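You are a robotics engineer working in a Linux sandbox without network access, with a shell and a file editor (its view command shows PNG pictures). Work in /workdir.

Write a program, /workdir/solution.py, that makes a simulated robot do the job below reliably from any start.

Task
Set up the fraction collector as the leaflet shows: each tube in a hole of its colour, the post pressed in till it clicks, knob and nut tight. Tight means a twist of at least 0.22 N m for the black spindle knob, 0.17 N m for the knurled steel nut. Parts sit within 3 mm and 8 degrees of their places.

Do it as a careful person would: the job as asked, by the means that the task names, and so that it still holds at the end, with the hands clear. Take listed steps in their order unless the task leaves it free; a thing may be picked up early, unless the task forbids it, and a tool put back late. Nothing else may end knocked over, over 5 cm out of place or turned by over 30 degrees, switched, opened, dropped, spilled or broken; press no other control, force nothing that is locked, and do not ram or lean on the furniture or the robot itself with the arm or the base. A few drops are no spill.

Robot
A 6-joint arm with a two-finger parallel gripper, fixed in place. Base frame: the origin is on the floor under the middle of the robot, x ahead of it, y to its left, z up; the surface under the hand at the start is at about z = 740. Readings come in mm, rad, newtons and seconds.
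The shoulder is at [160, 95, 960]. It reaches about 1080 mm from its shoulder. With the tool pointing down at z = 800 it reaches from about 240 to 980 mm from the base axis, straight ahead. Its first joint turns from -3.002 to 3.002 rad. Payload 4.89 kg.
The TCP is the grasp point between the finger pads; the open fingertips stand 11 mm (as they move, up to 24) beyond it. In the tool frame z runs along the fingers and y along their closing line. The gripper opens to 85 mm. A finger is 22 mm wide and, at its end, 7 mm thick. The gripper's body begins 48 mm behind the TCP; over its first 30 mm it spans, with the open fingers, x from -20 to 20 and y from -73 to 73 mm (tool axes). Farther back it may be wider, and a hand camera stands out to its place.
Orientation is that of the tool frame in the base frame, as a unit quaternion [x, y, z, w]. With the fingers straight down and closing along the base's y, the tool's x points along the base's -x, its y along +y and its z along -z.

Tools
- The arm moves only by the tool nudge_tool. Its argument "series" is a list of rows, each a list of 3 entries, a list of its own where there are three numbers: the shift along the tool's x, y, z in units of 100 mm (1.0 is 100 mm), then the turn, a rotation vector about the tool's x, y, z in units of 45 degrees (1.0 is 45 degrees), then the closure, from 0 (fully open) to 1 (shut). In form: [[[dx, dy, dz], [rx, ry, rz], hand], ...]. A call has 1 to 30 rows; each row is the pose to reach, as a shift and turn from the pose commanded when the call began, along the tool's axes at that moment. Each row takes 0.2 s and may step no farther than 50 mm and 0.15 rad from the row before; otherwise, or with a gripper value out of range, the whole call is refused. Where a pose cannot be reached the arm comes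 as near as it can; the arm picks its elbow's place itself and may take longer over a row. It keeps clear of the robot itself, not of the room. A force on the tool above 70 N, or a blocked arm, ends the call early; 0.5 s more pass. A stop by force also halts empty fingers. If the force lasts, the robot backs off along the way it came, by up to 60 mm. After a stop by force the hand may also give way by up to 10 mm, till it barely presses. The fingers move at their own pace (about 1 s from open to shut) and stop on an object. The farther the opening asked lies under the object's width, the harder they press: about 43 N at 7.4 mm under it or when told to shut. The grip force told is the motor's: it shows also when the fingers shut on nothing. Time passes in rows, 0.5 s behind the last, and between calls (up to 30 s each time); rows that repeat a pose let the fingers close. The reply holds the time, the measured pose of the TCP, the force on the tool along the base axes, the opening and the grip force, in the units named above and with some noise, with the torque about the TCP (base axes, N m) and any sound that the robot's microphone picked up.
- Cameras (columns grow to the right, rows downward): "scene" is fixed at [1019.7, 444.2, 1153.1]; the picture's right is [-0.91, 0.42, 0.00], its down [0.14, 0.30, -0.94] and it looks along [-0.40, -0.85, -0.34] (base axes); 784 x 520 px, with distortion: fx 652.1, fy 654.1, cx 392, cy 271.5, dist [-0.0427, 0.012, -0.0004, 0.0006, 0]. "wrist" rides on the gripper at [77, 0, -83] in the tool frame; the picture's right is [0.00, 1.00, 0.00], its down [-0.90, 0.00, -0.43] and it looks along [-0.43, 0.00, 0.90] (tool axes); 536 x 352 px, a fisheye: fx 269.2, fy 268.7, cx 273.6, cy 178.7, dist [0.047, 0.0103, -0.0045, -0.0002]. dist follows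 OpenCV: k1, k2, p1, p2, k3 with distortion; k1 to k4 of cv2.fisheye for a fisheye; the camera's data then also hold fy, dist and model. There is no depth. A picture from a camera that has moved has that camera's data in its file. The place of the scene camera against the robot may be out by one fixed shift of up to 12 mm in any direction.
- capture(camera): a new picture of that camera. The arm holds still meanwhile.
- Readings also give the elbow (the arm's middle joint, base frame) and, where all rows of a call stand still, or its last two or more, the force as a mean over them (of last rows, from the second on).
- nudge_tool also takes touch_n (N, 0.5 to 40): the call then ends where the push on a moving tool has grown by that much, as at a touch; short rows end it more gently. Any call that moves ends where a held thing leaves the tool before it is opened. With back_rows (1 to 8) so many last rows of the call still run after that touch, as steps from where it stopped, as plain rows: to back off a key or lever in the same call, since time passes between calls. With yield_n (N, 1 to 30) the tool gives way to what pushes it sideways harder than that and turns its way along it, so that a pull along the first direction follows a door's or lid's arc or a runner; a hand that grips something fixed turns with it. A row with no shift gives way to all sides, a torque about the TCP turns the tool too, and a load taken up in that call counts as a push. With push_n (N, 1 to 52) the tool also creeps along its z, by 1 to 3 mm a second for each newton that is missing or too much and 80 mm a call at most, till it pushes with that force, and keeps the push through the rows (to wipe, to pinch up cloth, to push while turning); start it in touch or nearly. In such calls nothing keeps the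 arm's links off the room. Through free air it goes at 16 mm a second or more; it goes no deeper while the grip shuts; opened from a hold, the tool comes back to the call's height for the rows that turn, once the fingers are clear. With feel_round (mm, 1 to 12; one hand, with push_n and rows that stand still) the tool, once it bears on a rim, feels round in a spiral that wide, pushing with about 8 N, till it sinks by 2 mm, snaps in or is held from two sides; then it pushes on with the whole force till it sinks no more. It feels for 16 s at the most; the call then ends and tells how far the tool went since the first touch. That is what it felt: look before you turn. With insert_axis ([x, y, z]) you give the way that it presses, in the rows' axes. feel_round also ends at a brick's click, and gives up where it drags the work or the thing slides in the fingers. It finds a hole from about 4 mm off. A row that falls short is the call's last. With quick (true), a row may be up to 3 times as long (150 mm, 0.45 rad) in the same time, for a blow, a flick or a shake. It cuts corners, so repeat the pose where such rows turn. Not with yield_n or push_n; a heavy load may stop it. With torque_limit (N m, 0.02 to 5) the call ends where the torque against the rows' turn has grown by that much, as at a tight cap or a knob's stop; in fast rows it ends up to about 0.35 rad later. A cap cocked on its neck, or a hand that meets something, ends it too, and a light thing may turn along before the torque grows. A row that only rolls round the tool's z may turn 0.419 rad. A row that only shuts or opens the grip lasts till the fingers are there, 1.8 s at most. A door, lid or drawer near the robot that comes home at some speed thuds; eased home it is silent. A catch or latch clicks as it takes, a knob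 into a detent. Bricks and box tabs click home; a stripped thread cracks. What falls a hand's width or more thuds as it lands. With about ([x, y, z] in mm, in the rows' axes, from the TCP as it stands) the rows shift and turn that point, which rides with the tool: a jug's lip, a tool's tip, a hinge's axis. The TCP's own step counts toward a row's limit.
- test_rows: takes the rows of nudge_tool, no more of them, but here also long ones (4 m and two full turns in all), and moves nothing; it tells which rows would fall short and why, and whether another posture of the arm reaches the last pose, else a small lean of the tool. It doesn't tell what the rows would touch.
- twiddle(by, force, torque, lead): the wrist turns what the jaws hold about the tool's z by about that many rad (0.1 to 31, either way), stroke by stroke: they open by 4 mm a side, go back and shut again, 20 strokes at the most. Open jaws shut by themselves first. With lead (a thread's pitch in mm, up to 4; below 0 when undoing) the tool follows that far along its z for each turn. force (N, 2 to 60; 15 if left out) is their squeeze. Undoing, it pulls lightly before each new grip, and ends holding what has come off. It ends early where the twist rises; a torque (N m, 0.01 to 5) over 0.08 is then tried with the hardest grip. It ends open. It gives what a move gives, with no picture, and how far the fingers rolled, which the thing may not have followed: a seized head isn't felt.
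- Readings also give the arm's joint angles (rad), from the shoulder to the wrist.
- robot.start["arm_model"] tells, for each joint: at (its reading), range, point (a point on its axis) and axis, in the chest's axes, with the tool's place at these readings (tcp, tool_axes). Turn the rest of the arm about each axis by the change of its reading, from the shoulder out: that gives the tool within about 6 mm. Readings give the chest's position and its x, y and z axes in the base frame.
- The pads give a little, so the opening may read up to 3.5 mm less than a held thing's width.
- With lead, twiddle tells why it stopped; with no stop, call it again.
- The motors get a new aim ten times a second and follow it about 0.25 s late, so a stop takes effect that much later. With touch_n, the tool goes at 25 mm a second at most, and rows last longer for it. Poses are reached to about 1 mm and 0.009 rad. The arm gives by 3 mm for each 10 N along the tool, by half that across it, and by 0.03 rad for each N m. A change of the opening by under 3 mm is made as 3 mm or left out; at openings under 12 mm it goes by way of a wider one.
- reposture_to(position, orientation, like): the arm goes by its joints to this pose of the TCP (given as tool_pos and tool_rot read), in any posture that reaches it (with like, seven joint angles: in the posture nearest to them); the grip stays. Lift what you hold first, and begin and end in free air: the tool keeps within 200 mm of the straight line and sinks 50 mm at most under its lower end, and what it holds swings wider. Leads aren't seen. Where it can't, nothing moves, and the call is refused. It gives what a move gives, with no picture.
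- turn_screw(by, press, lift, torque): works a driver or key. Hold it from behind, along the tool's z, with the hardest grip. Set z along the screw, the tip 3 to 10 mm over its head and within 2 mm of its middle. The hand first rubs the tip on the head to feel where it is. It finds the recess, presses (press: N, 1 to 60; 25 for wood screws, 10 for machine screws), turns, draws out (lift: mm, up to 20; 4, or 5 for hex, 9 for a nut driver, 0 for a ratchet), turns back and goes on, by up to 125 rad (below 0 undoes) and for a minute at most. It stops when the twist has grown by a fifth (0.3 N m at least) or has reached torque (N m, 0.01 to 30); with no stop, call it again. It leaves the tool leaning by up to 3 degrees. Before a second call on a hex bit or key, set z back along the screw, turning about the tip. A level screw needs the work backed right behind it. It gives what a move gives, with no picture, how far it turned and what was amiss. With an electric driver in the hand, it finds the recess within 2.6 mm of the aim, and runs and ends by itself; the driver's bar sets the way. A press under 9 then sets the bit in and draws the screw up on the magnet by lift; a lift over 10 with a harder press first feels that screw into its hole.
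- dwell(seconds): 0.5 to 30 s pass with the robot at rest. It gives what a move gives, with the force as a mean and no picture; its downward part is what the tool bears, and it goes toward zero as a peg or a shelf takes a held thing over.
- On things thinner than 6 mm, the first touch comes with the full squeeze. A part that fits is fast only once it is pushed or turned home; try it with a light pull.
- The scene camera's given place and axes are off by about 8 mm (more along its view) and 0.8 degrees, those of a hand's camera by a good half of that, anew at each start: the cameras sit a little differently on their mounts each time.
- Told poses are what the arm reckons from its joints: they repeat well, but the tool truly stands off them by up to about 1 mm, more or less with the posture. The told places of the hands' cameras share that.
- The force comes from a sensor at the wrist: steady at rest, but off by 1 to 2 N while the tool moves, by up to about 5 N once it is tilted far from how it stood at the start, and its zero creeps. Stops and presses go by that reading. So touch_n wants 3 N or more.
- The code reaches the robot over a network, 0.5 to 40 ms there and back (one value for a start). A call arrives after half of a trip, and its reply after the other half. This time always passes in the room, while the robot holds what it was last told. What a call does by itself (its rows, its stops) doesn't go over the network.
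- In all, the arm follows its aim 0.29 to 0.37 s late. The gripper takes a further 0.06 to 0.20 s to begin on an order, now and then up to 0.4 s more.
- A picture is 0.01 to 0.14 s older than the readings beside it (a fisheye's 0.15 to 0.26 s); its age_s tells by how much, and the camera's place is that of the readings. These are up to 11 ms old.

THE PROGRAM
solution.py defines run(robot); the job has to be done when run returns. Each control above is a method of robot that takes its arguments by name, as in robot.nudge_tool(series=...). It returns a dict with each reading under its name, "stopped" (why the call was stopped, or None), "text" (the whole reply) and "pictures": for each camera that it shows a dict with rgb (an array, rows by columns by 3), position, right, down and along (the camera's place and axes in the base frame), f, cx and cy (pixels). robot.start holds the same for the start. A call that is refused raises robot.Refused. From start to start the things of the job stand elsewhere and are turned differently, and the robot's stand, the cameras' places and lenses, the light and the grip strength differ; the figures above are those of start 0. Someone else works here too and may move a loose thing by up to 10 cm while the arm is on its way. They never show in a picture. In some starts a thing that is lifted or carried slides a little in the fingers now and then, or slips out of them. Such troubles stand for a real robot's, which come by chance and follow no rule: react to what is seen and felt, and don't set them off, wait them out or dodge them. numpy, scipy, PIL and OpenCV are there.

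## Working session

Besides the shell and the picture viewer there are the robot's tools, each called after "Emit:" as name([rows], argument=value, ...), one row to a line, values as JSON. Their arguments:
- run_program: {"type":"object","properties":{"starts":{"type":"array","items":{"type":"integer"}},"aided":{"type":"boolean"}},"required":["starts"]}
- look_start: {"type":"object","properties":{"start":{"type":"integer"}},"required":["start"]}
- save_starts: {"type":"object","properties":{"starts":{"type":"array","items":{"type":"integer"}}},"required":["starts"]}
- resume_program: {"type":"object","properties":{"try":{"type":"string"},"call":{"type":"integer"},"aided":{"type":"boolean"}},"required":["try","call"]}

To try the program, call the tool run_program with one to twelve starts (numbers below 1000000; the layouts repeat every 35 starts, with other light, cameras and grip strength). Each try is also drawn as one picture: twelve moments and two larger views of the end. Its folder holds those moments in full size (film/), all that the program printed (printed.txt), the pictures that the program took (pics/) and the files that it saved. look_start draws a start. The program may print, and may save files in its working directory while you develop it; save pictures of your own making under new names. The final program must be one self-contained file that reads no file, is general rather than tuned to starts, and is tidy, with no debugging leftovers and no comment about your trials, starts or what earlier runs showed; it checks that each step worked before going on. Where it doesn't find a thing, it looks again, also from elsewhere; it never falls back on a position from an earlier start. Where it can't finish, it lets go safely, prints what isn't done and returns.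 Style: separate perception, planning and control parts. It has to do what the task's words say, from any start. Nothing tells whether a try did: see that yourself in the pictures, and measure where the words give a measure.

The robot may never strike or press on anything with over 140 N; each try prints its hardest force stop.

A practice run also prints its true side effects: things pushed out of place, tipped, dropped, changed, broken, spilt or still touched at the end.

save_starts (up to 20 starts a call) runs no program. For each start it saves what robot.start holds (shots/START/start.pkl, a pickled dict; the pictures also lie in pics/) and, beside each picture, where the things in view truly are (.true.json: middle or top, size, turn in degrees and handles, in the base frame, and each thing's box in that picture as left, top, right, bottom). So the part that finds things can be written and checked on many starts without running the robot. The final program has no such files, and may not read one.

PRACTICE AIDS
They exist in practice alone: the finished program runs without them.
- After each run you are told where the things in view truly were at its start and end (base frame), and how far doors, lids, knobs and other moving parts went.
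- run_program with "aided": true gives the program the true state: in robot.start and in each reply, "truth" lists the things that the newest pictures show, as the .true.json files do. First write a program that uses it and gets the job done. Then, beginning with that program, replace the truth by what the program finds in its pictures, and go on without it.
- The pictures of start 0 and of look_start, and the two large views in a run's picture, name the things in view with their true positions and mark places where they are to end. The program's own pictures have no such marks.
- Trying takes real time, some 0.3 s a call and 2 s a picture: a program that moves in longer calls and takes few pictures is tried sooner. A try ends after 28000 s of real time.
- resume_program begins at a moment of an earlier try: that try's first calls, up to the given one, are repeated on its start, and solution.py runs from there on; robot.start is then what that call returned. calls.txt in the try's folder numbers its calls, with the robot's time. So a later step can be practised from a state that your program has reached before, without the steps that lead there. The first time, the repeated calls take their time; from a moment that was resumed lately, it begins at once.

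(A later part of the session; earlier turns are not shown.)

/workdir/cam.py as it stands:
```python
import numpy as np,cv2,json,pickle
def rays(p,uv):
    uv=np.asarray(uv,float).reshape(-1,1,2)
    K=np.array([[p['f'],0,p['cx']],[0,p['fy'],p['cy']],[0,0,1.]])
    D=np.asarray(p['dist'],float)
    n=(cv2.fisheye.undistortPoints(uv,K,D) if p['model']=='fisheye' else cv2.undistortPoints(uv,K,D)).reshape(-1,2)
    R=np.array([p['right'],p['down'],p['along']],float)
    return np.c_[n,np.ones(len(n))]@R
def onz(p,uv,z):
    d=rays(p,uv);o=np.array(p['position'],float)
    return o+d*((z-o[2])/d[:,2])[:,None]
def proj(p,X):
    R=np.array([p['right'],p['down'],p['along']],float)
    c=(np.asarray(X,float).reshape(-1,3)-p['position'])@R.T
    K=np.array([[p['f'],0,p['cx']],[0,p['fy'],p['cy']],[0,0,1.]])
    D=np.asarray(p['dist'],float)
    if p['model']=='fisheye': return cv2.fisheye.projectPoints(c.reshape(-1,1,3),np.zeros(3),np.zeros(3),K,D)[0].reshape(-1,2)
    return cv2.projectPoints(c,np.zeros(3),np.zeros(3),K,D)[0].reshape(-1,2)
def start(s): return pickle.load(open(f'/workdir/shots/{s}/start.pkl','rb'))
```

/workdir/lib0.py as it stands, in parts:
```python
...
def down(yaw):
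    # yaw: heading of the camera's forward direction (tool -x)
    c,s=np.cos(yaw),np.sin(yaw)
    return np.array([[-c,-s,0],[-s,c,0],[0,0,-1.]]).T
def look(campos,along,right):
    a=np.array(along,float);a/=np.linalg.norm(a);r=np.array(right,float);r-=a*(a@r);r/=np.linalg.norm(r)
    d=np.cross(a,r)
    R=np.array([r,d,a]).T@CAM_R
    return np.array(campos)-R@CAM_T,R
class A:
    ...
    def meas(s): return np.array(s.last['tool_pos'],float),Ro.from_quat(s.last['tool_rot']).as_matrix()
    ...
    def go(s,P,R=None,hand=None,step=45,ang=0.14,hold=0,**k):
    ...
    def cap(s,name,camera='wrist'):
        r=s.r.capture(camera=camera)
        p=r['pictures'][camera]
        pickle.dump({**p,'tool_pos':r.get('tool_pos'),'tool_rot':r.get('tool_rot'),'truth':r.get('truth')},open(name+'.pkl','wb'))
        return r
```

View /workdir/pics/a.png

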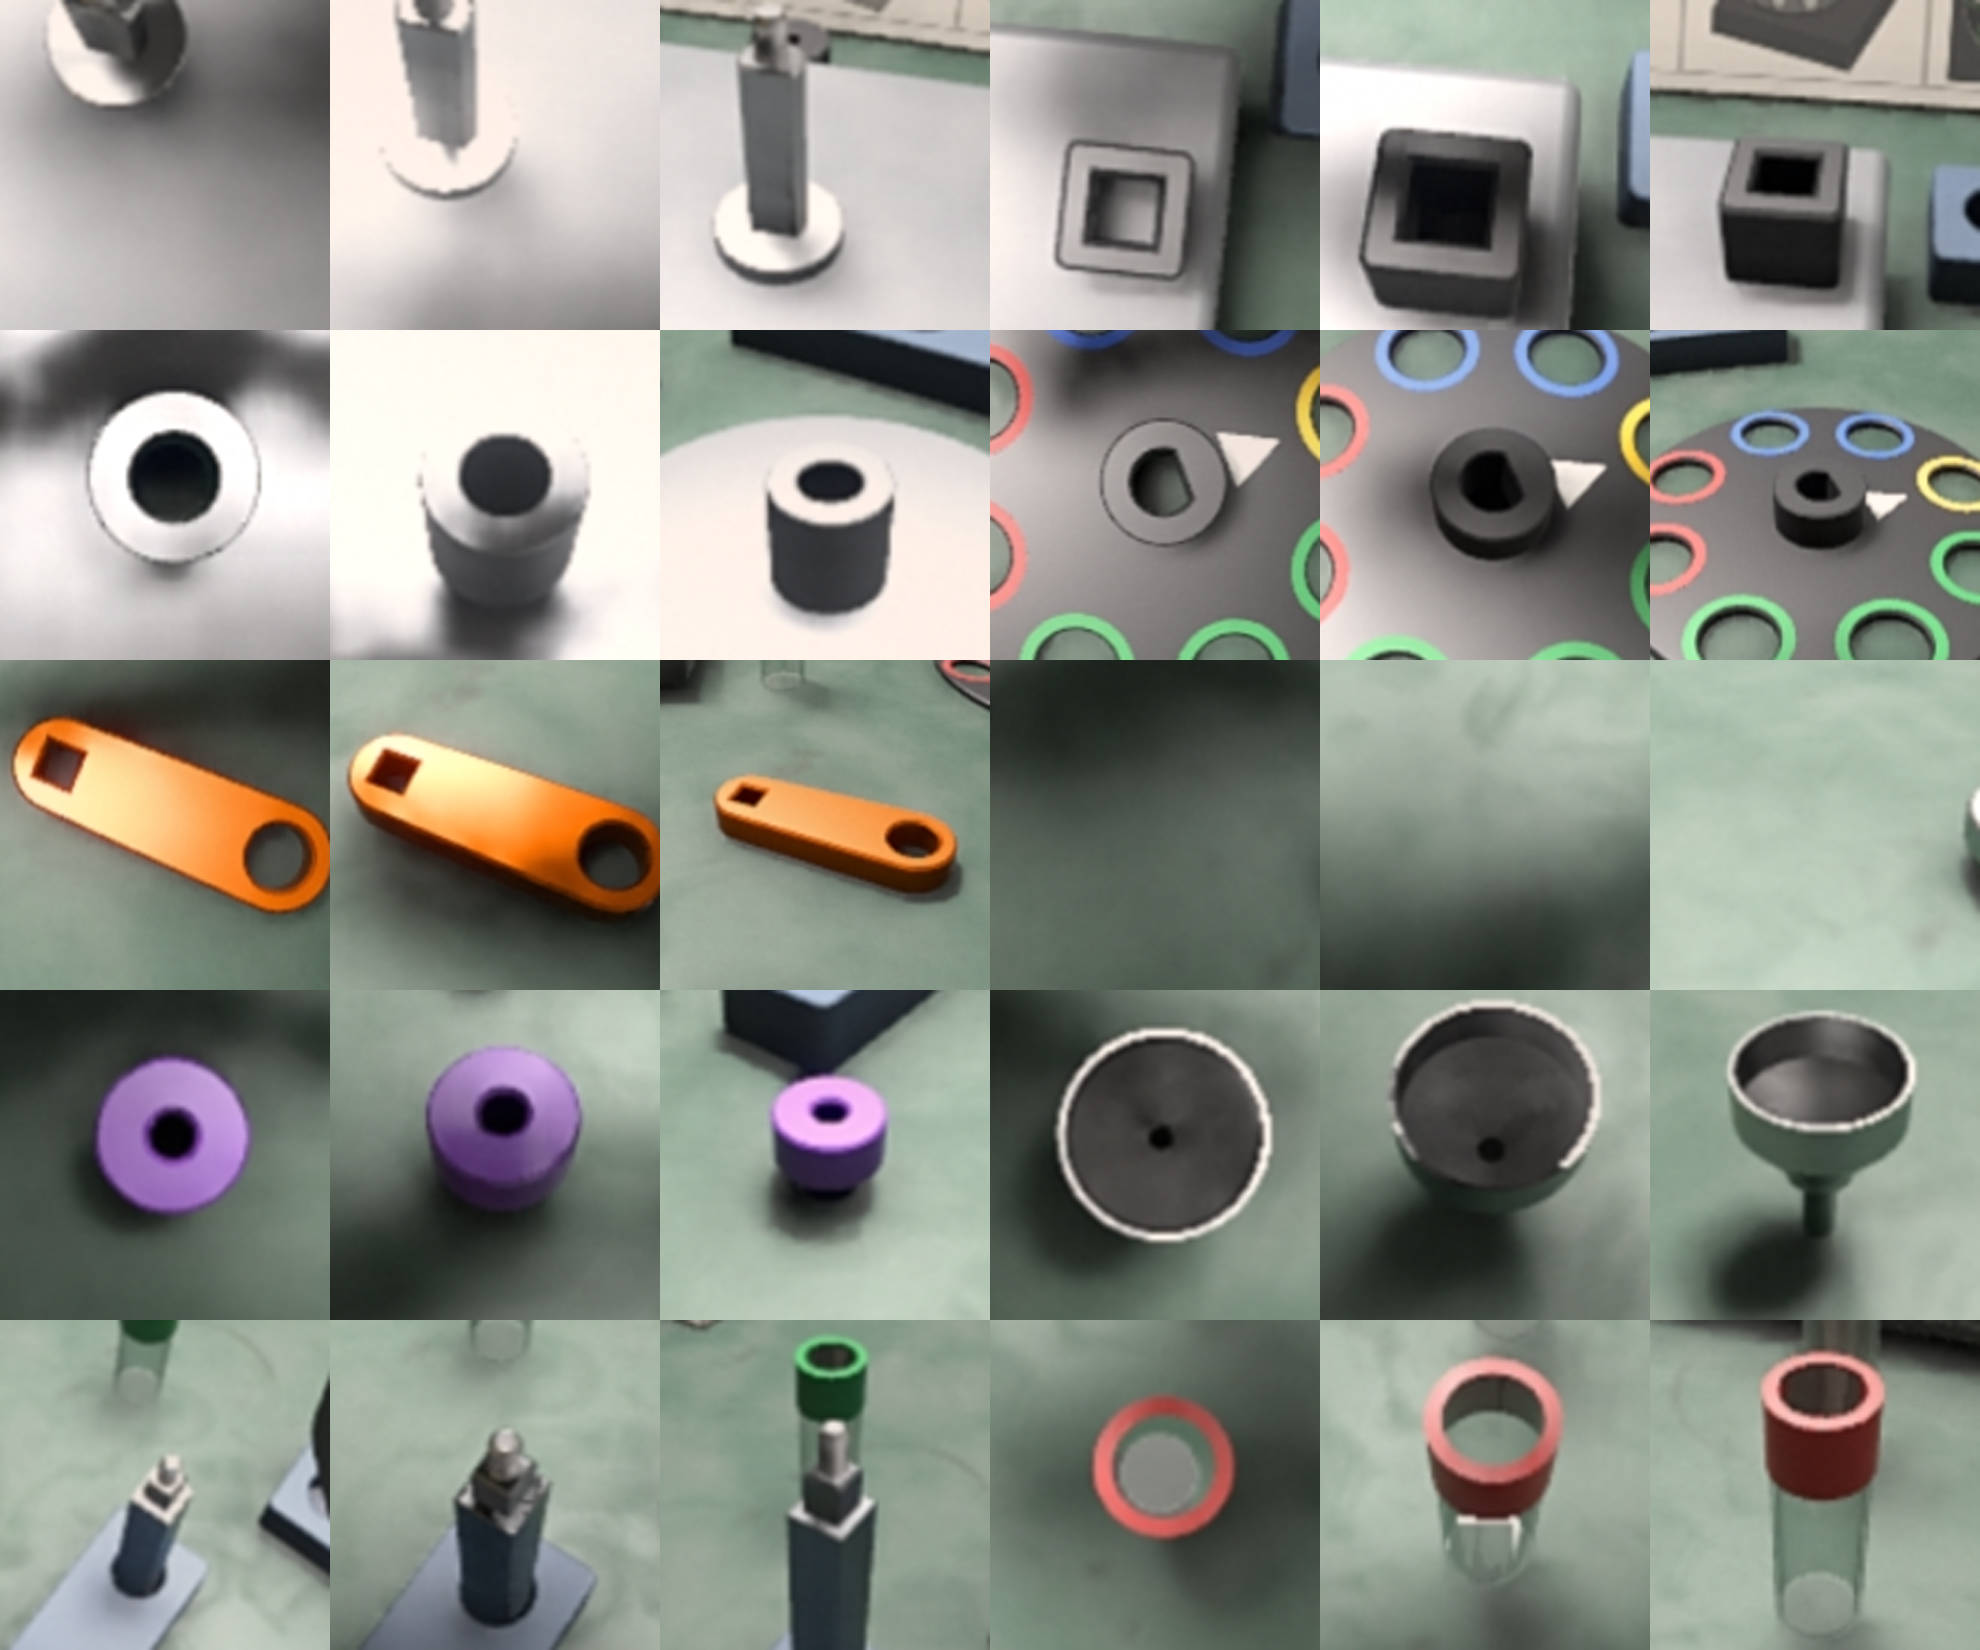

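```bash
cd /workdir
python3 -c "
from cam import *
p=start(0)['pictures']['wrist']
print(onz(p,[(269,210)],755))
p=start(0)['pictures']['scene']
print(onz(p,[(471,372)],755))
"
cat lib0.py > solution.py; cat >> solution.py <<'E'
import time
def run(robot):
    a=A(robot)
    up=np.array([0,0,1.])
    log=[]
    # accuracy
    a.v=1
    a.go([560,-200,950],down(-0.5))
    for k in range(2):
        a.last=robot.dwell(seconds=0.5);p,r=a.meas();print(' dwell',np.round(p-a.P,2),np.round(Ro.from_matrix(r@a.R.T).as_rotvec(),4))
    for d in ([.3,0,0],[.3,0,0],[.3,0,0],[-.3,0,0],[-.3,0,0],[0,.3,0],[0,.3,0],[0,-.3,0],[0,0,-1],[0,0,-30],[0,0,30]):
        a.go(a.P+d)
    for y in (.005,.005,.005,-.005,-.005,-.005): a.go(a.P,Ro.from_rotvec([0,0,y]).as_matrix()@a.R)
    a.v=0
    # gripper seen by the scene camera
    a.go([800,40,1000],down(np.radians(-25)),hold=2);a.cap('g_side','scene')
    a.go([800,40,1000],down(np.radians(65)),hold=2);a.cap('g_front','scene');a.cap('w_85')
    for w in (50,30,20):
        r=a.go(a.P,hand=1-w/85,hold=6);print(w,r['grip_width']);a.cap(f'g_front{w}','scene');a.cap(f'w_{w}')
    a.go([800,40,1000],down(np.radians(-25)),hold=2);a.cap('g_side20','scene')
    a.go([600,-200,1000],down(np.radians(-25)),hand=0)
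    def view(c,yaw,ang,D,name):
        f=np.array([np.cos(yaw),np.sin(yaw),0]);rt=np.array([np.sin(yaw),-np.cos(yaw),0])
        d=-up*np.cos(np.radians(ang))+f*np.sin(np.radians(ang))
        P,R=look(np.array(c)-d*D,d,-rt)
        a.go(P,R,hold=2);a.cap(name)
    q=np.radians(-70)
    view((396,-592,750),q,25,330,'cal_a')
    for i,(dy,ang,D) in enumerate(((0,25,170),(-75,25,170),(-150,25,170),(-75,45,220),(0,5,170),(0,45,220),(75,25,170),(150,25,170),(75,45,220),(0,25,250))):
        view((396,-592,750),q+np.radians(dy),ang,D,f'cal_{i}')
    q=np.radians(-45)
    view((655,-414,800),q,25,330,'drv_a')
    for i,(dy,ang,D) in enumerate(((0,25,230),(0,50,230),(-80,50,230),(-80,30,230),(80,50,230),(80,30,230),(0,5,230))):
        view((640,-410,830),q+np.radians(dy),ang,D-25,f'drv_{i}')
    for i,(dy,ang,D) in enumerate(((0,25,150),(0,60,190),(0,5,150))):
        view((605,-212,750),np.radians(-20)+np.radians(dy),ang,D,f'nut_{i}')
    a.go(a.P+[0,0,150])
    view((789,-475,760),q,25,260,'knob_a')
    view((789,-475,760),q,20,170,'knob_0')
    a.go(a.P+[0,0,150])
E
```

```text
[[ 603.19812977 -216.02327948  755.        ]]
[[ 615.18013234 -181.54726837  755.        ]]
```

Emit:
run_program(starts=[0])

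```text
start 0: the program ran to its end; ended at 100 s after 87 calls; force stops 0; side effects: none; picture: runs/007_start0/film.png
truly, at the start (base frame, mm): collector drive middle [655.0, -414.0, 802.0], turned -135.0 degrees; silver turntable middle [793.0, -239.0, 758.0], turned -138.0 degrees; black tube disc middle [396.0, -592.0, 750.0], turned -36.0 degrees; red collection tube middle [1013.0, -346.0, 775.0], turned -49.0 degrees; red collection tube middle [502.0, -272.0, 775.0], turned 9.0 degrees; green collection tube middle [1006.0, -200.0, 775.0], turned 166.0 degrees; green collection tube middle [492.0, -466.0, 775.0], turned 161.0 degrees; green collection tube middle [850.0, -426.0, 775.0], turned 140.0 degrees; yellow collection tube middle [604.0, -666.0, 775.0], turned 21.0 degrees; blue collection tube middle [863.0, -41.0, 775.0], turned -175.0 degrees; blue collection tube middle [561.0, -311.0, 775.0], turned 165.0 degrees; orange drip arm middle [391.0, -395.0, 746.0], turned 22.0 degrees; purple drop counter middle [750.0, -92.0, 752.0], turned -115.0 degrees; steel drip cup middle [639.0, 17.0, 765.0], turned -89.0 degrees; black spindle knob middle [789.0, -475.0, 751.0], turned -127.0 degrees; square post middle [909.0, -180.0, 802.0], turned -135.0 degrees
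truly, at the end (base frame, mm): collector drive middle [655.0, -414.0, 802.0], turned -135.0 degrees; silver turntable middle [793.0, -239.0, 758.0], turned -138.0 degrees; black tube disc middle [396.0, -592.0, 750.0], turned -36.0 degrees; red collection tube middle [1013.0, -346.0, 775.0], turned -49.0 degrees; red collection tube middle [502.0, -272.0, 775.0], turned 9.0 degrees; green collection tube middle [1006.0, -200.0, 775.0], turned 166.0 degrees; green collection tube middle [492.0, -466.0, 775.0], turned 161.0 degrees; green collection tube middle [850.0, -426.0, 775.0], turned 140.0 degrees; yellow collection tube middle [604.0, -666.0, 775.0], turned 21.0 degrees; blue collection tube middle [863.0, -41.0, 775.0], turned -175.0 degrees; blue collection tube middle [561.0, -311.0, 775.0], turned 165.0 degrees; orange drip arm middle [391.0, -395.0, 746.0], turned 22.0 degrees; purple drop counter middle [750.0, -92.0, 752.0], turned -115.0 degrees; steel drip cup middle [639.0, 17.0, 765.0], turned -89.0 degrees; black spindle knob middle [789.0, -475.0, 751.0], turned -127.0 degrees; square post middle [909.0, -180.0, 802.0], turned -135.0 degrees
go [ 560 -200  950] err [-0.2  0.2 -0.3] [0.0034 0.0053 0.0008] [0.2, 0.4, 0.1] 85.2 0.1 t 1.4
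 dwell [-0.2  0.2 -0.4] [ 0.0019 -0.0005  0.0028]
 dwell [-0.2  0.2 -0.4] [ 0.0019 -0.0005  0.0028]
go [ 560.3 -200.   950. ] err [-0.5  0.2 -0.4] [ 0.0019 -0.0005  0.0028] [0.0, 0.3, 0.3] 85.2 0.1 t 4.2
go [ 560.6 -200.   950. ] err [ 0.  -0.2 -0.3] [0.0024 0.0014 0.0028] [-0.5, 0.4, 0.1] 85.2 0.2 t 5.0
go [ 560.9 -200.   950. ] err [-0.3 -0.2 -0.3] [ 0.0019 -0.0005  0.0028] [-0.6, 0.5, -0.2] 85.2 0.2 t 5.8
go [ 560.6 -200.   950. ] err [ 0.  -0.2 -0.3] [ 0.0019 -0.0005  0.0028] [-0.3, 0.4, -0.2] 85.2 0.1 t 6.6
go [ 560.3 -200.   950. ] err [ 0.3 -0.2 -0.3] [ 0.0019 -0.0005  0.0028] [-0.8, 0.3, -0.2] 85.2 0.0 t 7.4
go [ 560.3 -199.7  950. ] err [ 0.3 -0.5 -0.3] [ 0.0019 -0.0005  0.0028] [-0.5, 0.6, 0.2] 85.2 0.0 t 8.2
go [ 560.3 -199.4  950. ] err [0.1 0.5 0. ] [ 0.0019 -0.0005  0.0028] [-0.3, 0.2, -0.3] 85.2 0.0 t 9.0
go [ 560.3 -199.7  950. ] err [-0.6 -0.1  0.2] [ 0.0019 -0.0005  0.0028] [0.0, -0.6, -0.4] 85.2 0.1 t 9.8
go [ 560.3 -199.7  949. ] err [-0.5 -0.1  0. ] [0.0024 0.0014 0.0028] [-0.1, -0.7, 0.1] 85.2 0.0 t 10.6
go [ 560.3 -199.7  919. ] err [-0.2 -0.2  0.1] [0.0024 0.0014 0.0028] [-0.3, -0.5, -0.1] 85.2 0.0 t 11.4
go [ 560.3 -199.7  949. ] err [-0.2 -0.1  0.1] [ 0.0019 -0.0005  0.0028] [-0.3, -0.6, -1.2] 85.2 0.0 t 12.2
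go [ 560.3 -199.7  949. ] err [-0.1 -0.2 -0.1] [ 0.0024  0.0014 -0.0022] [0.0, -0.5, -1.3] 85.2 0.0 t 13.0
go [ 560.3 -199.7  949. ] err [-0.1 -0.1 -0.1] [0.0024 0.0015 0.001 ] [0.0, -0.2, -1.2] 85.2 0.0 t 13.8
go [ 560.3 -199.7  949. ] err [-0.1 -0.2 -0.1] [ 0.0024  0.0015 -0.004 ] [0.0, -0.3, -1.1] 85.2 0.0 t 14.6
go [ 560.3 -199.7  949. ] err [-0.1 -0.2 -0.1] [0.0024 0.0015 0.001 ] [-0.2, -0.2, -1.2] 85.2 0.1 t 15.4
go [ 560.3 -199.7  949. ] err [-0.1 -0.2 -0.1] [ 0.0019 -0.0005 -0.0022] [-0.4, 0.0, -0.9] 85.2 0.0 t 16.2
go [ 560.3 -199.7  949. ] err [-0.1 -0.2 -0.1] [ 0.0019 -0.0005  0.0028] [-0.3, 0.1, -1.1] 85.2 0.0 t 17.0
50 50.4
30 30.4
20 20.4
['out of reach, approached as far as the arm can: row 3 (row 3: joint 3 at its end (1 is at the shoulder); short by 25.0 mm and 0.0 rad)']
```

```bash
cd /workdir; cat > v2.py <<'E'
import pickle,cv2,numpy as np
from cam import *
from lib0 import down
out=[]
for n,yaw,ax in (('g_side',-25,0),('g_side20',-25,0),('g_front',65,1),('g_front20',65,1)):
    p=pickle.load(open(f'runs/007_start0/{n}.pkl','rb'))
    R=down(np.radians(yaw));s=2.0
    u,v=np.meshgrid(np.arange(-120,120,1/s),np.arange(-240,60,1/s))
    X=np.array([800,40,1000.])+u[...,None]*R[:,ax]+v[...,None]*R[:,2]
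    uv=proj(p,X).reshape(*u.shape,2).astype(np.float32)
    im=cv2.remap(p['rgb'][:,:,::-1],uv[...,0],uv[...,1],cv2.INTER_CUBIC)
    im=(255*(im/255.)**0.6).astype(np.uint8)
    for k in range(-120,121,20):
        cv2.line(im,(int((k+120)*s),0),(int((k+120)*s),600),(0,200,255) if k else (0,0,255),1) if k%40==0 else None
        if k%40==0: cv2.putText(im,str(k),(int((k+120)*s)+2,590),0,.4,(0,0,255))
    for k in range(-240,61,40):
        cv2.line(im,(0,int((k+240)*s)),(480,int((k+240)*s)),(0,200,255) if k else (0,0,255),1);cv2.putText(im,str(k),(2,int((k+240)*s)+12),0,.4,(0,0,255))
    out.append(im)
w=np.hstack([cv2.resize(pickle.load(open(f'runs/007_start0/w_{n}.pkl','rb'))['rgb'][:,:,::-1],(480,315)) for n in (85,50,30,20)])
cv2.imwrite('pics/a.png',np.vstack([np.hstack(out),w]))
E
python3 v2.py
```

```text
(no output)
```

View /workdir/pics/a.png

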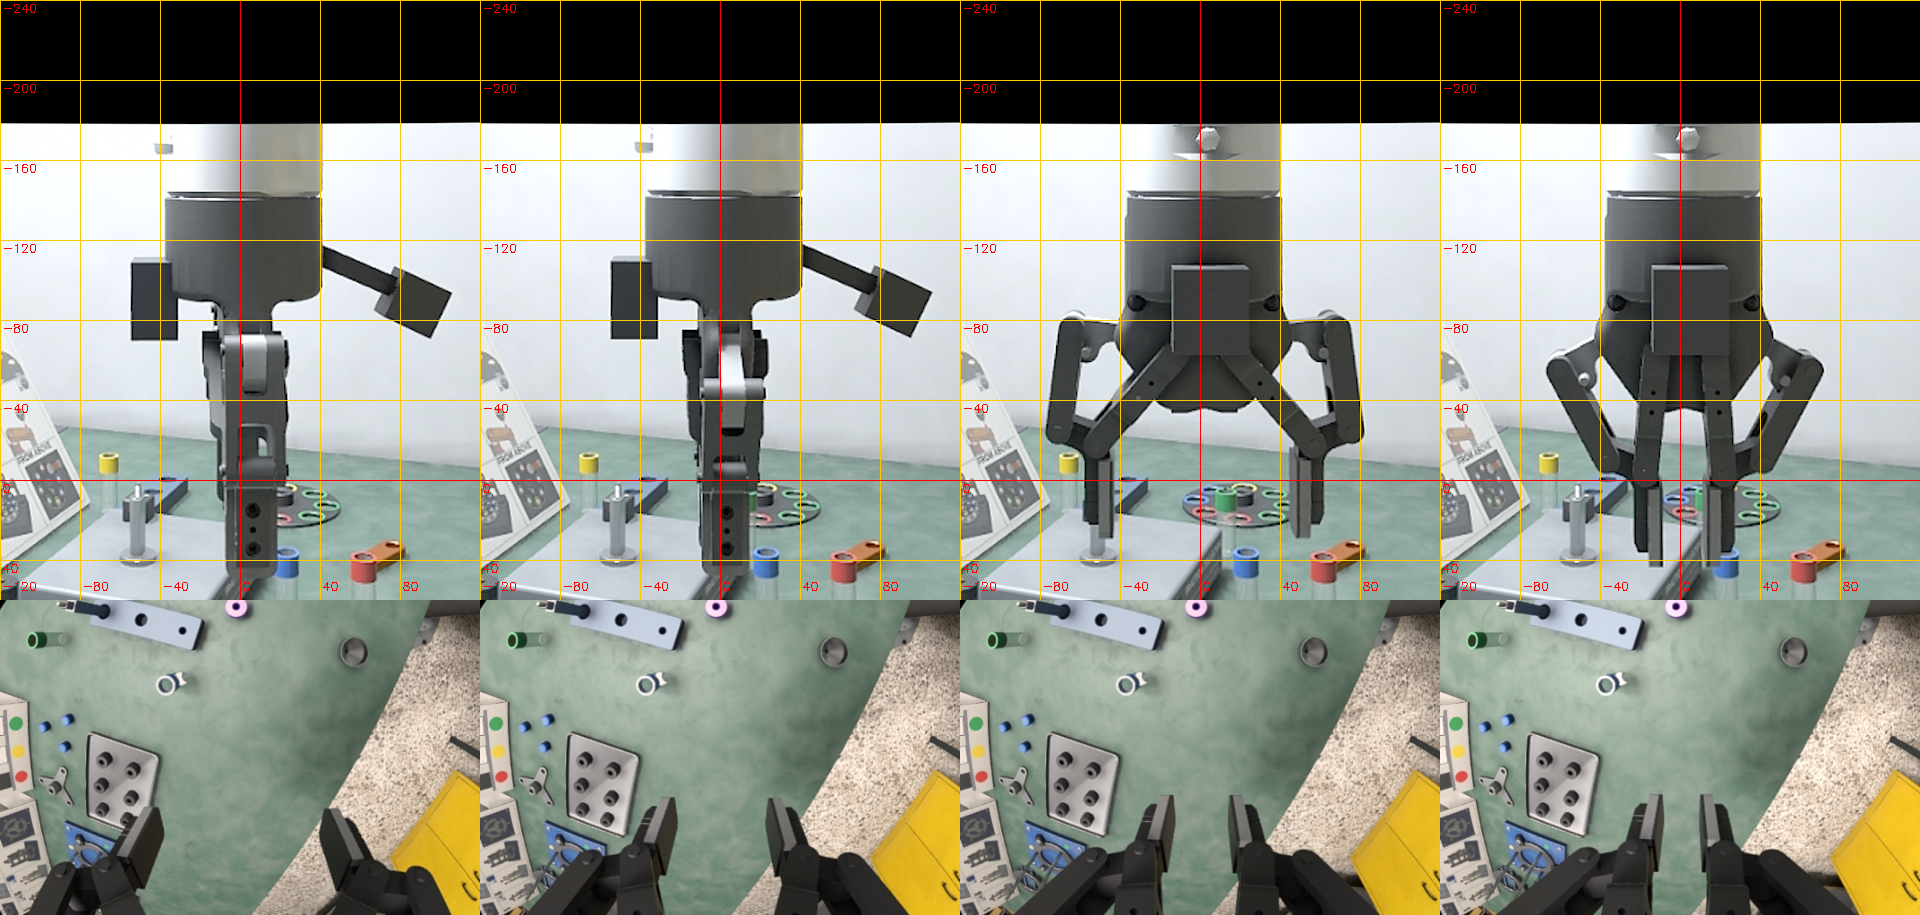

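```bash
cd /workdir
cat > geo.py <<'E'
import numpy as np,cv2,pickle
from scipy.spatial.transform import Rotation as Ro
from scipy.optimize import least_squares
from scipy.ndimage import map_coordinates
class View:
    def __init__(s,p,mount):
        s.p=p;s.rgb=p['rgb'];s.mount=mount
        U,_,V=np.linalg.svd(np.array([p['right'],p['down'],p['along']],float));s.A0=U@V;s.o0=np.array(p['position'],float)
        s.img=cv2.GaussianBlur(s.rgb.astype(np.float32),(0,0),0.6)
    def pose(s,m=None):
        m=s.mount if m is None else m
        return s.o0+m[:3]@s.A0,Ro.from_rotvec(m[3:6]).as_matrix()@s.A0
    def project(s,X,m=None):
        o,A=s.pose(m);c=(X-o)@A.T
        r=np.hypot(c[...,0],c[...,1])+1e-9;t=np.arctan2(r,c[...,2]);k=s.p['dist'];t2=t*t
        d=t*(1+t2*(k[0]+t2*(k[1]+t2*(k[2]+t2*k[3]))))/r
        m=s.mount if m is None else m
        sc=1+m[6] if len(m)>6 else 1
        return np.stack([s.p['f']*sc*d*c[...,0]+s.p['cx'],s.p['fy']*sc*d*c[...,1]+s.p['cy']],-1)
    def sample(s,uv):
        u=uv.astype(np.float32);sh=u.shape[:-1];u=u.reshape(sh[0],-1,2)
        return np.stack([map_coordinates(s.img[...,c],[u[...,1],u[...,0]],order=1,mode='nearest') for c in range(3)],-1).reshape(*sh,3)
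    def plane(s,c,z,half,res,yaw=0):
        g=np.arange(-half,half,res);x,y=np.meshgrid(g,-g);cs,sn=np.cos(yaw),np.sin(yaw)
        uv=s.project(np.stack([c[0]+cs*x-sn*y,c[1]+sn*x+cs*y,x*0+z],-1)).astype(np.float32)
        return cv2.remap(s.rgb,uv[...,0],uv[...,1],cv2.INTER_CUBIC)
    def edges(s,X,T,reach):
        uv=s.project(X);t=s.project(X+0.1*T)-uv;t/=np.linalg.norm(t,axis=1)[:,None]+1e-12;n=np.c_[t[:,1],-t[:,0]]
        o=np.arange(-reach-1,reach+1.01,0.25)
        pr=s.sample(uv[:,None]+o[None,:,None]*n[:,None])
        g=np.linalg.norm(pr[:,4:]-pr[:,:-4],axis=2);o=o[2:-2]
        pk=(g[:,1:-1]>=g[:,:-2])&(g[:,1:-1]>g[:,2:])
        sc=g[:,1:-1]*pk*np.exp(-0.5*(o[1:-1]/reach)**2);i=sc.argmax(1)+1;r=np.arange(len(i))
        a,b,c=g[r,i-1],g[r,i],g[r,i+1];off=o[i]+0.125*(a-c)/np.minimum(a-2*b+c,-1e-6)
        h,w=s.rgb.shape[:2]
        ok=(sc.max(1)>8)&(uv[:,0]>4)&(uv[:,0]<w-5)&(uv[:,1]>4)&(uv[:,1]<h-5)&~((uv[:,1]>222)&(np.abs(uv[:,0]-274)>75))
        return uv+off[:,None]*n,n,ok
def circle(r,z,c=(0,0),n=32,a0=0,a1=2*np.pi):
    a=a0+(np.arange(n)+.5)/n*(a1-a0)
    return np.c_[c[0]+r*np.cos(a),c[1]+r*np.sin(a),a*0+z],np.c_[-np.sin(a),np.cos(a),a*0]
def seg(p,q,n=10):
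    p,q=np.array(p,float),np.array(q,float);t=(np.arange(n)+1)/(n+1)
    return p+t[:,None]*(q-p),np.tile((q-p)/np.linalg.norm(q-p),(n,1))
def rect(w,h,z,c=(0,0),n=10):
    P=[(c[0]+sx*w/2,c[1]+sy*h/2,z) for sx,sy in((-1,-1),(1,-1),(1,1),(-1,1))]
    return cat([seg(P[i],P[(i+1)%4],n) for i in range(4)])
def cat(L): return np.vstack([a for a,b in L]),np.vstack([b for a,b in L])
def place(XT,x,y,yaw,z=740):
    R=Ro.from_rotvec([0,0,yaw]).as_matrix();return XT[0]@R.T+[x,y,z],XT[1]@R.T
def fit(views,model,p0,reaches=(4,3,2,1.5,1.5),mount=None,prior=None):
    names=list(p0);p=np.array([p0[k] for k in names],float);k=len(p)
    if mount is not None: p=np.r_[p,mount]
    for reach in reaches:
        if mount is not None: mount[:]=p[k:]
        X,T=model(**dict(zip(names,p[:k])));E=[v.edges(X,T,reach) for v in views]
        def res(q,split=False):
            X,_=model(**dict(zip(names,q[:k])))
            r=[((v.project(X,q[k:] if mount is not None else None)-e)*n).sum(1)[ok] for v,(e,n,ok) in zip(views,E)]
            return r if split else np.concatenate(r+[(q[:k]-np.array(list(p0.values())))*0.02])
        p=least_squares(res,p,loss='cauchy',f_scale=max(.3,reach/5),x_scale='jac').x
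    if mount is not None: mount[:]=p[k:]
    print({n:round(float(v),3) for n,v in zip(names,p)},'med',[round(float(np.median(np.abs(r))),2) for r in res(p,True) if len(r)])
    return dict(zip(names,p[:k]))
def draw(views,X,size=330,half=None):
    out=[]
    for v in views:
        uv=v.project(X);c=(uv.min(0)+uv.max(0))/2;h=half or (uv.max(0)-uv.min(0)).max()/2*1.3+8;s=size/2/h
        M=np.array([[-s,0,size/2+s*c[0]],[0,-s,size/2+s*c[1]]])
        im=cv2.warpAffine(v.rgb[:,:,::-1],M,(size,size),flags=cv2.INTER_CUBIC)
        for q in uv@M[:,:2].T+M[:,2]: cv2.circle(im,(int(q[0]*8),int(q[1]*8)),6,(0,0,255),-1,cv2.LINE_AA,3)
        out.append(im)
    return out
def sheet(ims,cols,name='pics/a.png'):
    ims=list(ims)
    while len(ims)%cols: ims.append(ims[0]*0)
    cv2.imwrite(name,np.vstack([np.hstack(ims[i:i+cols]) for i in range(0,len(ims),cols)]))
def load(run,n,mount): return View(pickle.load(open(f'runs/{run}/{n}.pkl','rb')),mount)
E
cat > m1.py <<'E'
from geo import *
mount=np.zeros(6)
V=[load('007_start0',f'cal_{i}',mount) for i in range(10)]
sheet([v.plane((396,-592),744,100,0.6,np.radians(-36))[:,:,::-1] for v in V],5)
E
python3 m1.py
```

```text
(no output)
```

View /workdir/pics/a.png

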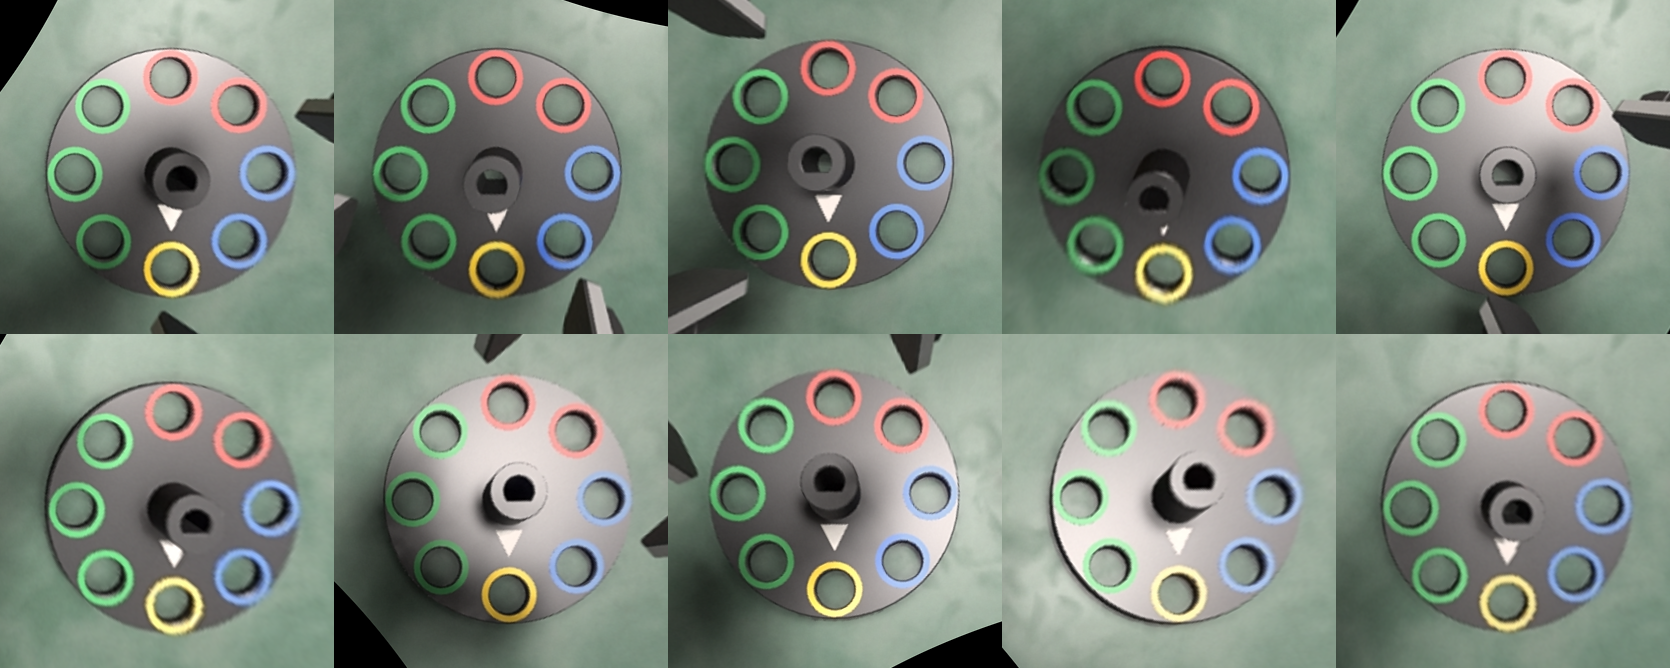

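```bash
cd /workdir; cat > m1.py <<'E'
from geo import *
mount=np.zeros(6)
V=[load('007_start0',f'cal_{i}',mount) for i in range(10)]
def disc(x,y,yaw,z,R,ro): return place(cat([circle(ro,z,(R*np.cos(a),R*np.sin(a)),16) for a in np.arange(8)*np.pi/4]),x,y,yaw)
# coarse per view
obs=[]
for v in V:
    im=v.plane((396,-592),744,100,0.5,np.radians(-36)).astype(np.float32)
    ch=im.max(2)-im.min(2)
    t=np.zeros((330,330),np.float32)
    for a in np.arange(8)*np.pi/4: cv2.circle(t,(int(165+116*np.cos(a)),int(165+116*np.sin(a))),28,1,6)
    m=cv2.matchTemplate(ch,t,cv2.TM_CCOEFF_NORMED);j,i=np.unravel_index(m.argmax(),m.shape)
    dx,dy=(i+165-200)*.5,-(j+165-200)*.5;c,s=np.cos(np.radians(-36)),np.sin(np.radians(-36))
    X,_=disc(396+c*dx-s*dy,-592+s*dx+c*dy,np.radians(-36),4,58,16);obs.append(v.project(X))
r=least_squares(lambda q:np.concatenate([(v.project(disc(*q[6:9],4,58,16)[0],q[:6])-o).ravel() for v,o in zip(V,obs)]),np.r_[mount,396,-592,np.radians(-36)],x_scale='jac')
mount[:]=r.x[:6];print(r.x,np.abs(r.fun).mean())
p=fit(V,disc,dict(x=r.x[6],y=r.x[7],yaw=r.x[8],z=4,R=58,ro=16),mount=mount,reaches=(2,1.5,1.5,1.5));print(mount)
np.save('mount0.npy',mount)
m7=np.r_[mount,0];V7=[load('007_start0',f'cal_{i}',m7) for i in range(10)]
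fit(V7,disc,p,mount=m7,reaches=(1.5,1.5));print(m7)
for v in V: fit([v],lambda x,y,yaw,z:disc(x,y,yaw,z,p['R'],p['ro']),{k:p[k] for k in('x','y','yaw','z')},reaches=(1.5,1.5))
x,y,yaw=p['x'],p['y'],p['yaw']
fit(V,lambda ro:disc(x,y,yaw,p['z'],p['R'],ro),dict(ro=12.3),reaches=(1.5,1.5))
def hub(z,r,ri,fl): return place(cat([circle(r,z),circle(ri,z,n=16,a0=-.3,a1=3.4),seg((-4,-fl,z),(4,-fl,z),6)]),x,y,yaw)
q=fit(V,hub,dict(z=20,r=16,ri=8.5,fl=5.5),reaches=(2,1.5,1.5))
sheet(draw(V[:5],np.vstack([hub(**q)[0],disc(**p)[0]]),400),5)
E
python3 m1.py
```

```text
[ 2.38605927e+00 -3.62409753e+00 -2.08885733e+00 -1.59042357e-03
  3.56124250e-03 -3.57531069e-03  3.95825239e+02 -5.92070771e+02
 -6.32792727e-01] 0.3417237221633089
{'x': 395.879, 'y': -592.059, 'yaw': -0.619, 'z': 5.775, 'R': 58.113, 'ro': 16.619} med [0.21, 0.27, 0.19, 0.17, 0.19, 0.18, 0.2, 0.24, 0.23, 0.18]
[ 2.62475429e+00 -3.57939266e+00 -4.91151628e+00  2.43896751e-03
  4.65109270e-03  4.96246024e-03]
{'x': 395.881, 'y': -592.058, 'yaw': -0.619, 'z': 5.788, 'R': 57.98, 'ro': 16.579} med [0.2, 0.27, 0.21, 0.17, 0.19, 0.18, 0.19, 0.23, 0.23, 0.19]
[ 2.60826365e+00 -3.57977272e+00 -5.01860296e+00  2.52348756e-03
  4.58906424e-03  5.14977553e-03  2.69560802e-03]
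{'x': 395.778, 'y': -591.897, 'yaw': -0.619, 'z': 5.858} med [0.18]
{'x': 395.888, 'y': -592.352, 'yaw': -0.619, 'z': 5.729} med [0.16]
{'x': 395.999, 'y': -592.073, 'yaw': -0.62, 'z': 5.608} med [0.18]
{'x': 395.898, 'y': -592.08, 'yaw': -0.62, 'z': 5.758} med [0.15]
{'x': 395.762, 'y': -592.072, 'yaw': -0.619, 'z': 5.674} med [0.16]
{'x': 395.847, 'y': -592.168, 'yaw': -0.619, 'z': 5.723} med [0.16]
{'x': 396.08, 'y': -592.118, 'yaw': -0.62, 'z': 5.615} med [0.18]
{'x': 395.825, 'y': -591.853, 'yaw': -0.62, 'z': 5.911} med [0.14]
{'x': 395.819, 'y': -591.986, 'yaw': -0.618, 'z': 5.632} med [0.24]
{'x': 395.847, 'y': -592.051, 'yaw': -0.616, 'z': 5.664} med [0.16]
{'ro': 12.657} med [0.36, 0.25, 0.3, 0.24, 0.27, 0.25, 0.25, 0.2, 0.31, 0.22]
{'z': 20.106, 'r': 15.365, 'ri': 8.556, 'fl': 5.299} med [0.36, 0.41, 0.31, 0.51, 0.39, 0.44, 0.42, 0.47, 0.18, 0.21]
```

```bash
cd /workdir; cat > m2.py <<'E'
from geo import *
mount=np.load('mount0.npy')
V=[load('007_start0',f'drv_{i}',mount) for i in range(7)]
yaw=np.radians(-135)
sheet([v.plane((655,-414),788,125,0.55,yaw)[:,:,::-1] for v in V[:4]],4,'pics/a.png')
N=[load('007_start0',f'nut_{i}',mount) for i in range(3)]+[load('007_start0','knob_0',mount)]
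ims=draw(N[:3],np.array([[605,-212,740.]]),455,30)+draw(N[3:],np.array([[789,-475,755.]]),455,45)
a=cv2.imread('pics/a.png');cv2.imwrite('pics/a.png',np.vstack([a,np.hstack(ims)[:,:a.shape[1]]]))
E
python3 m2.py
```

```text
(no output)
```

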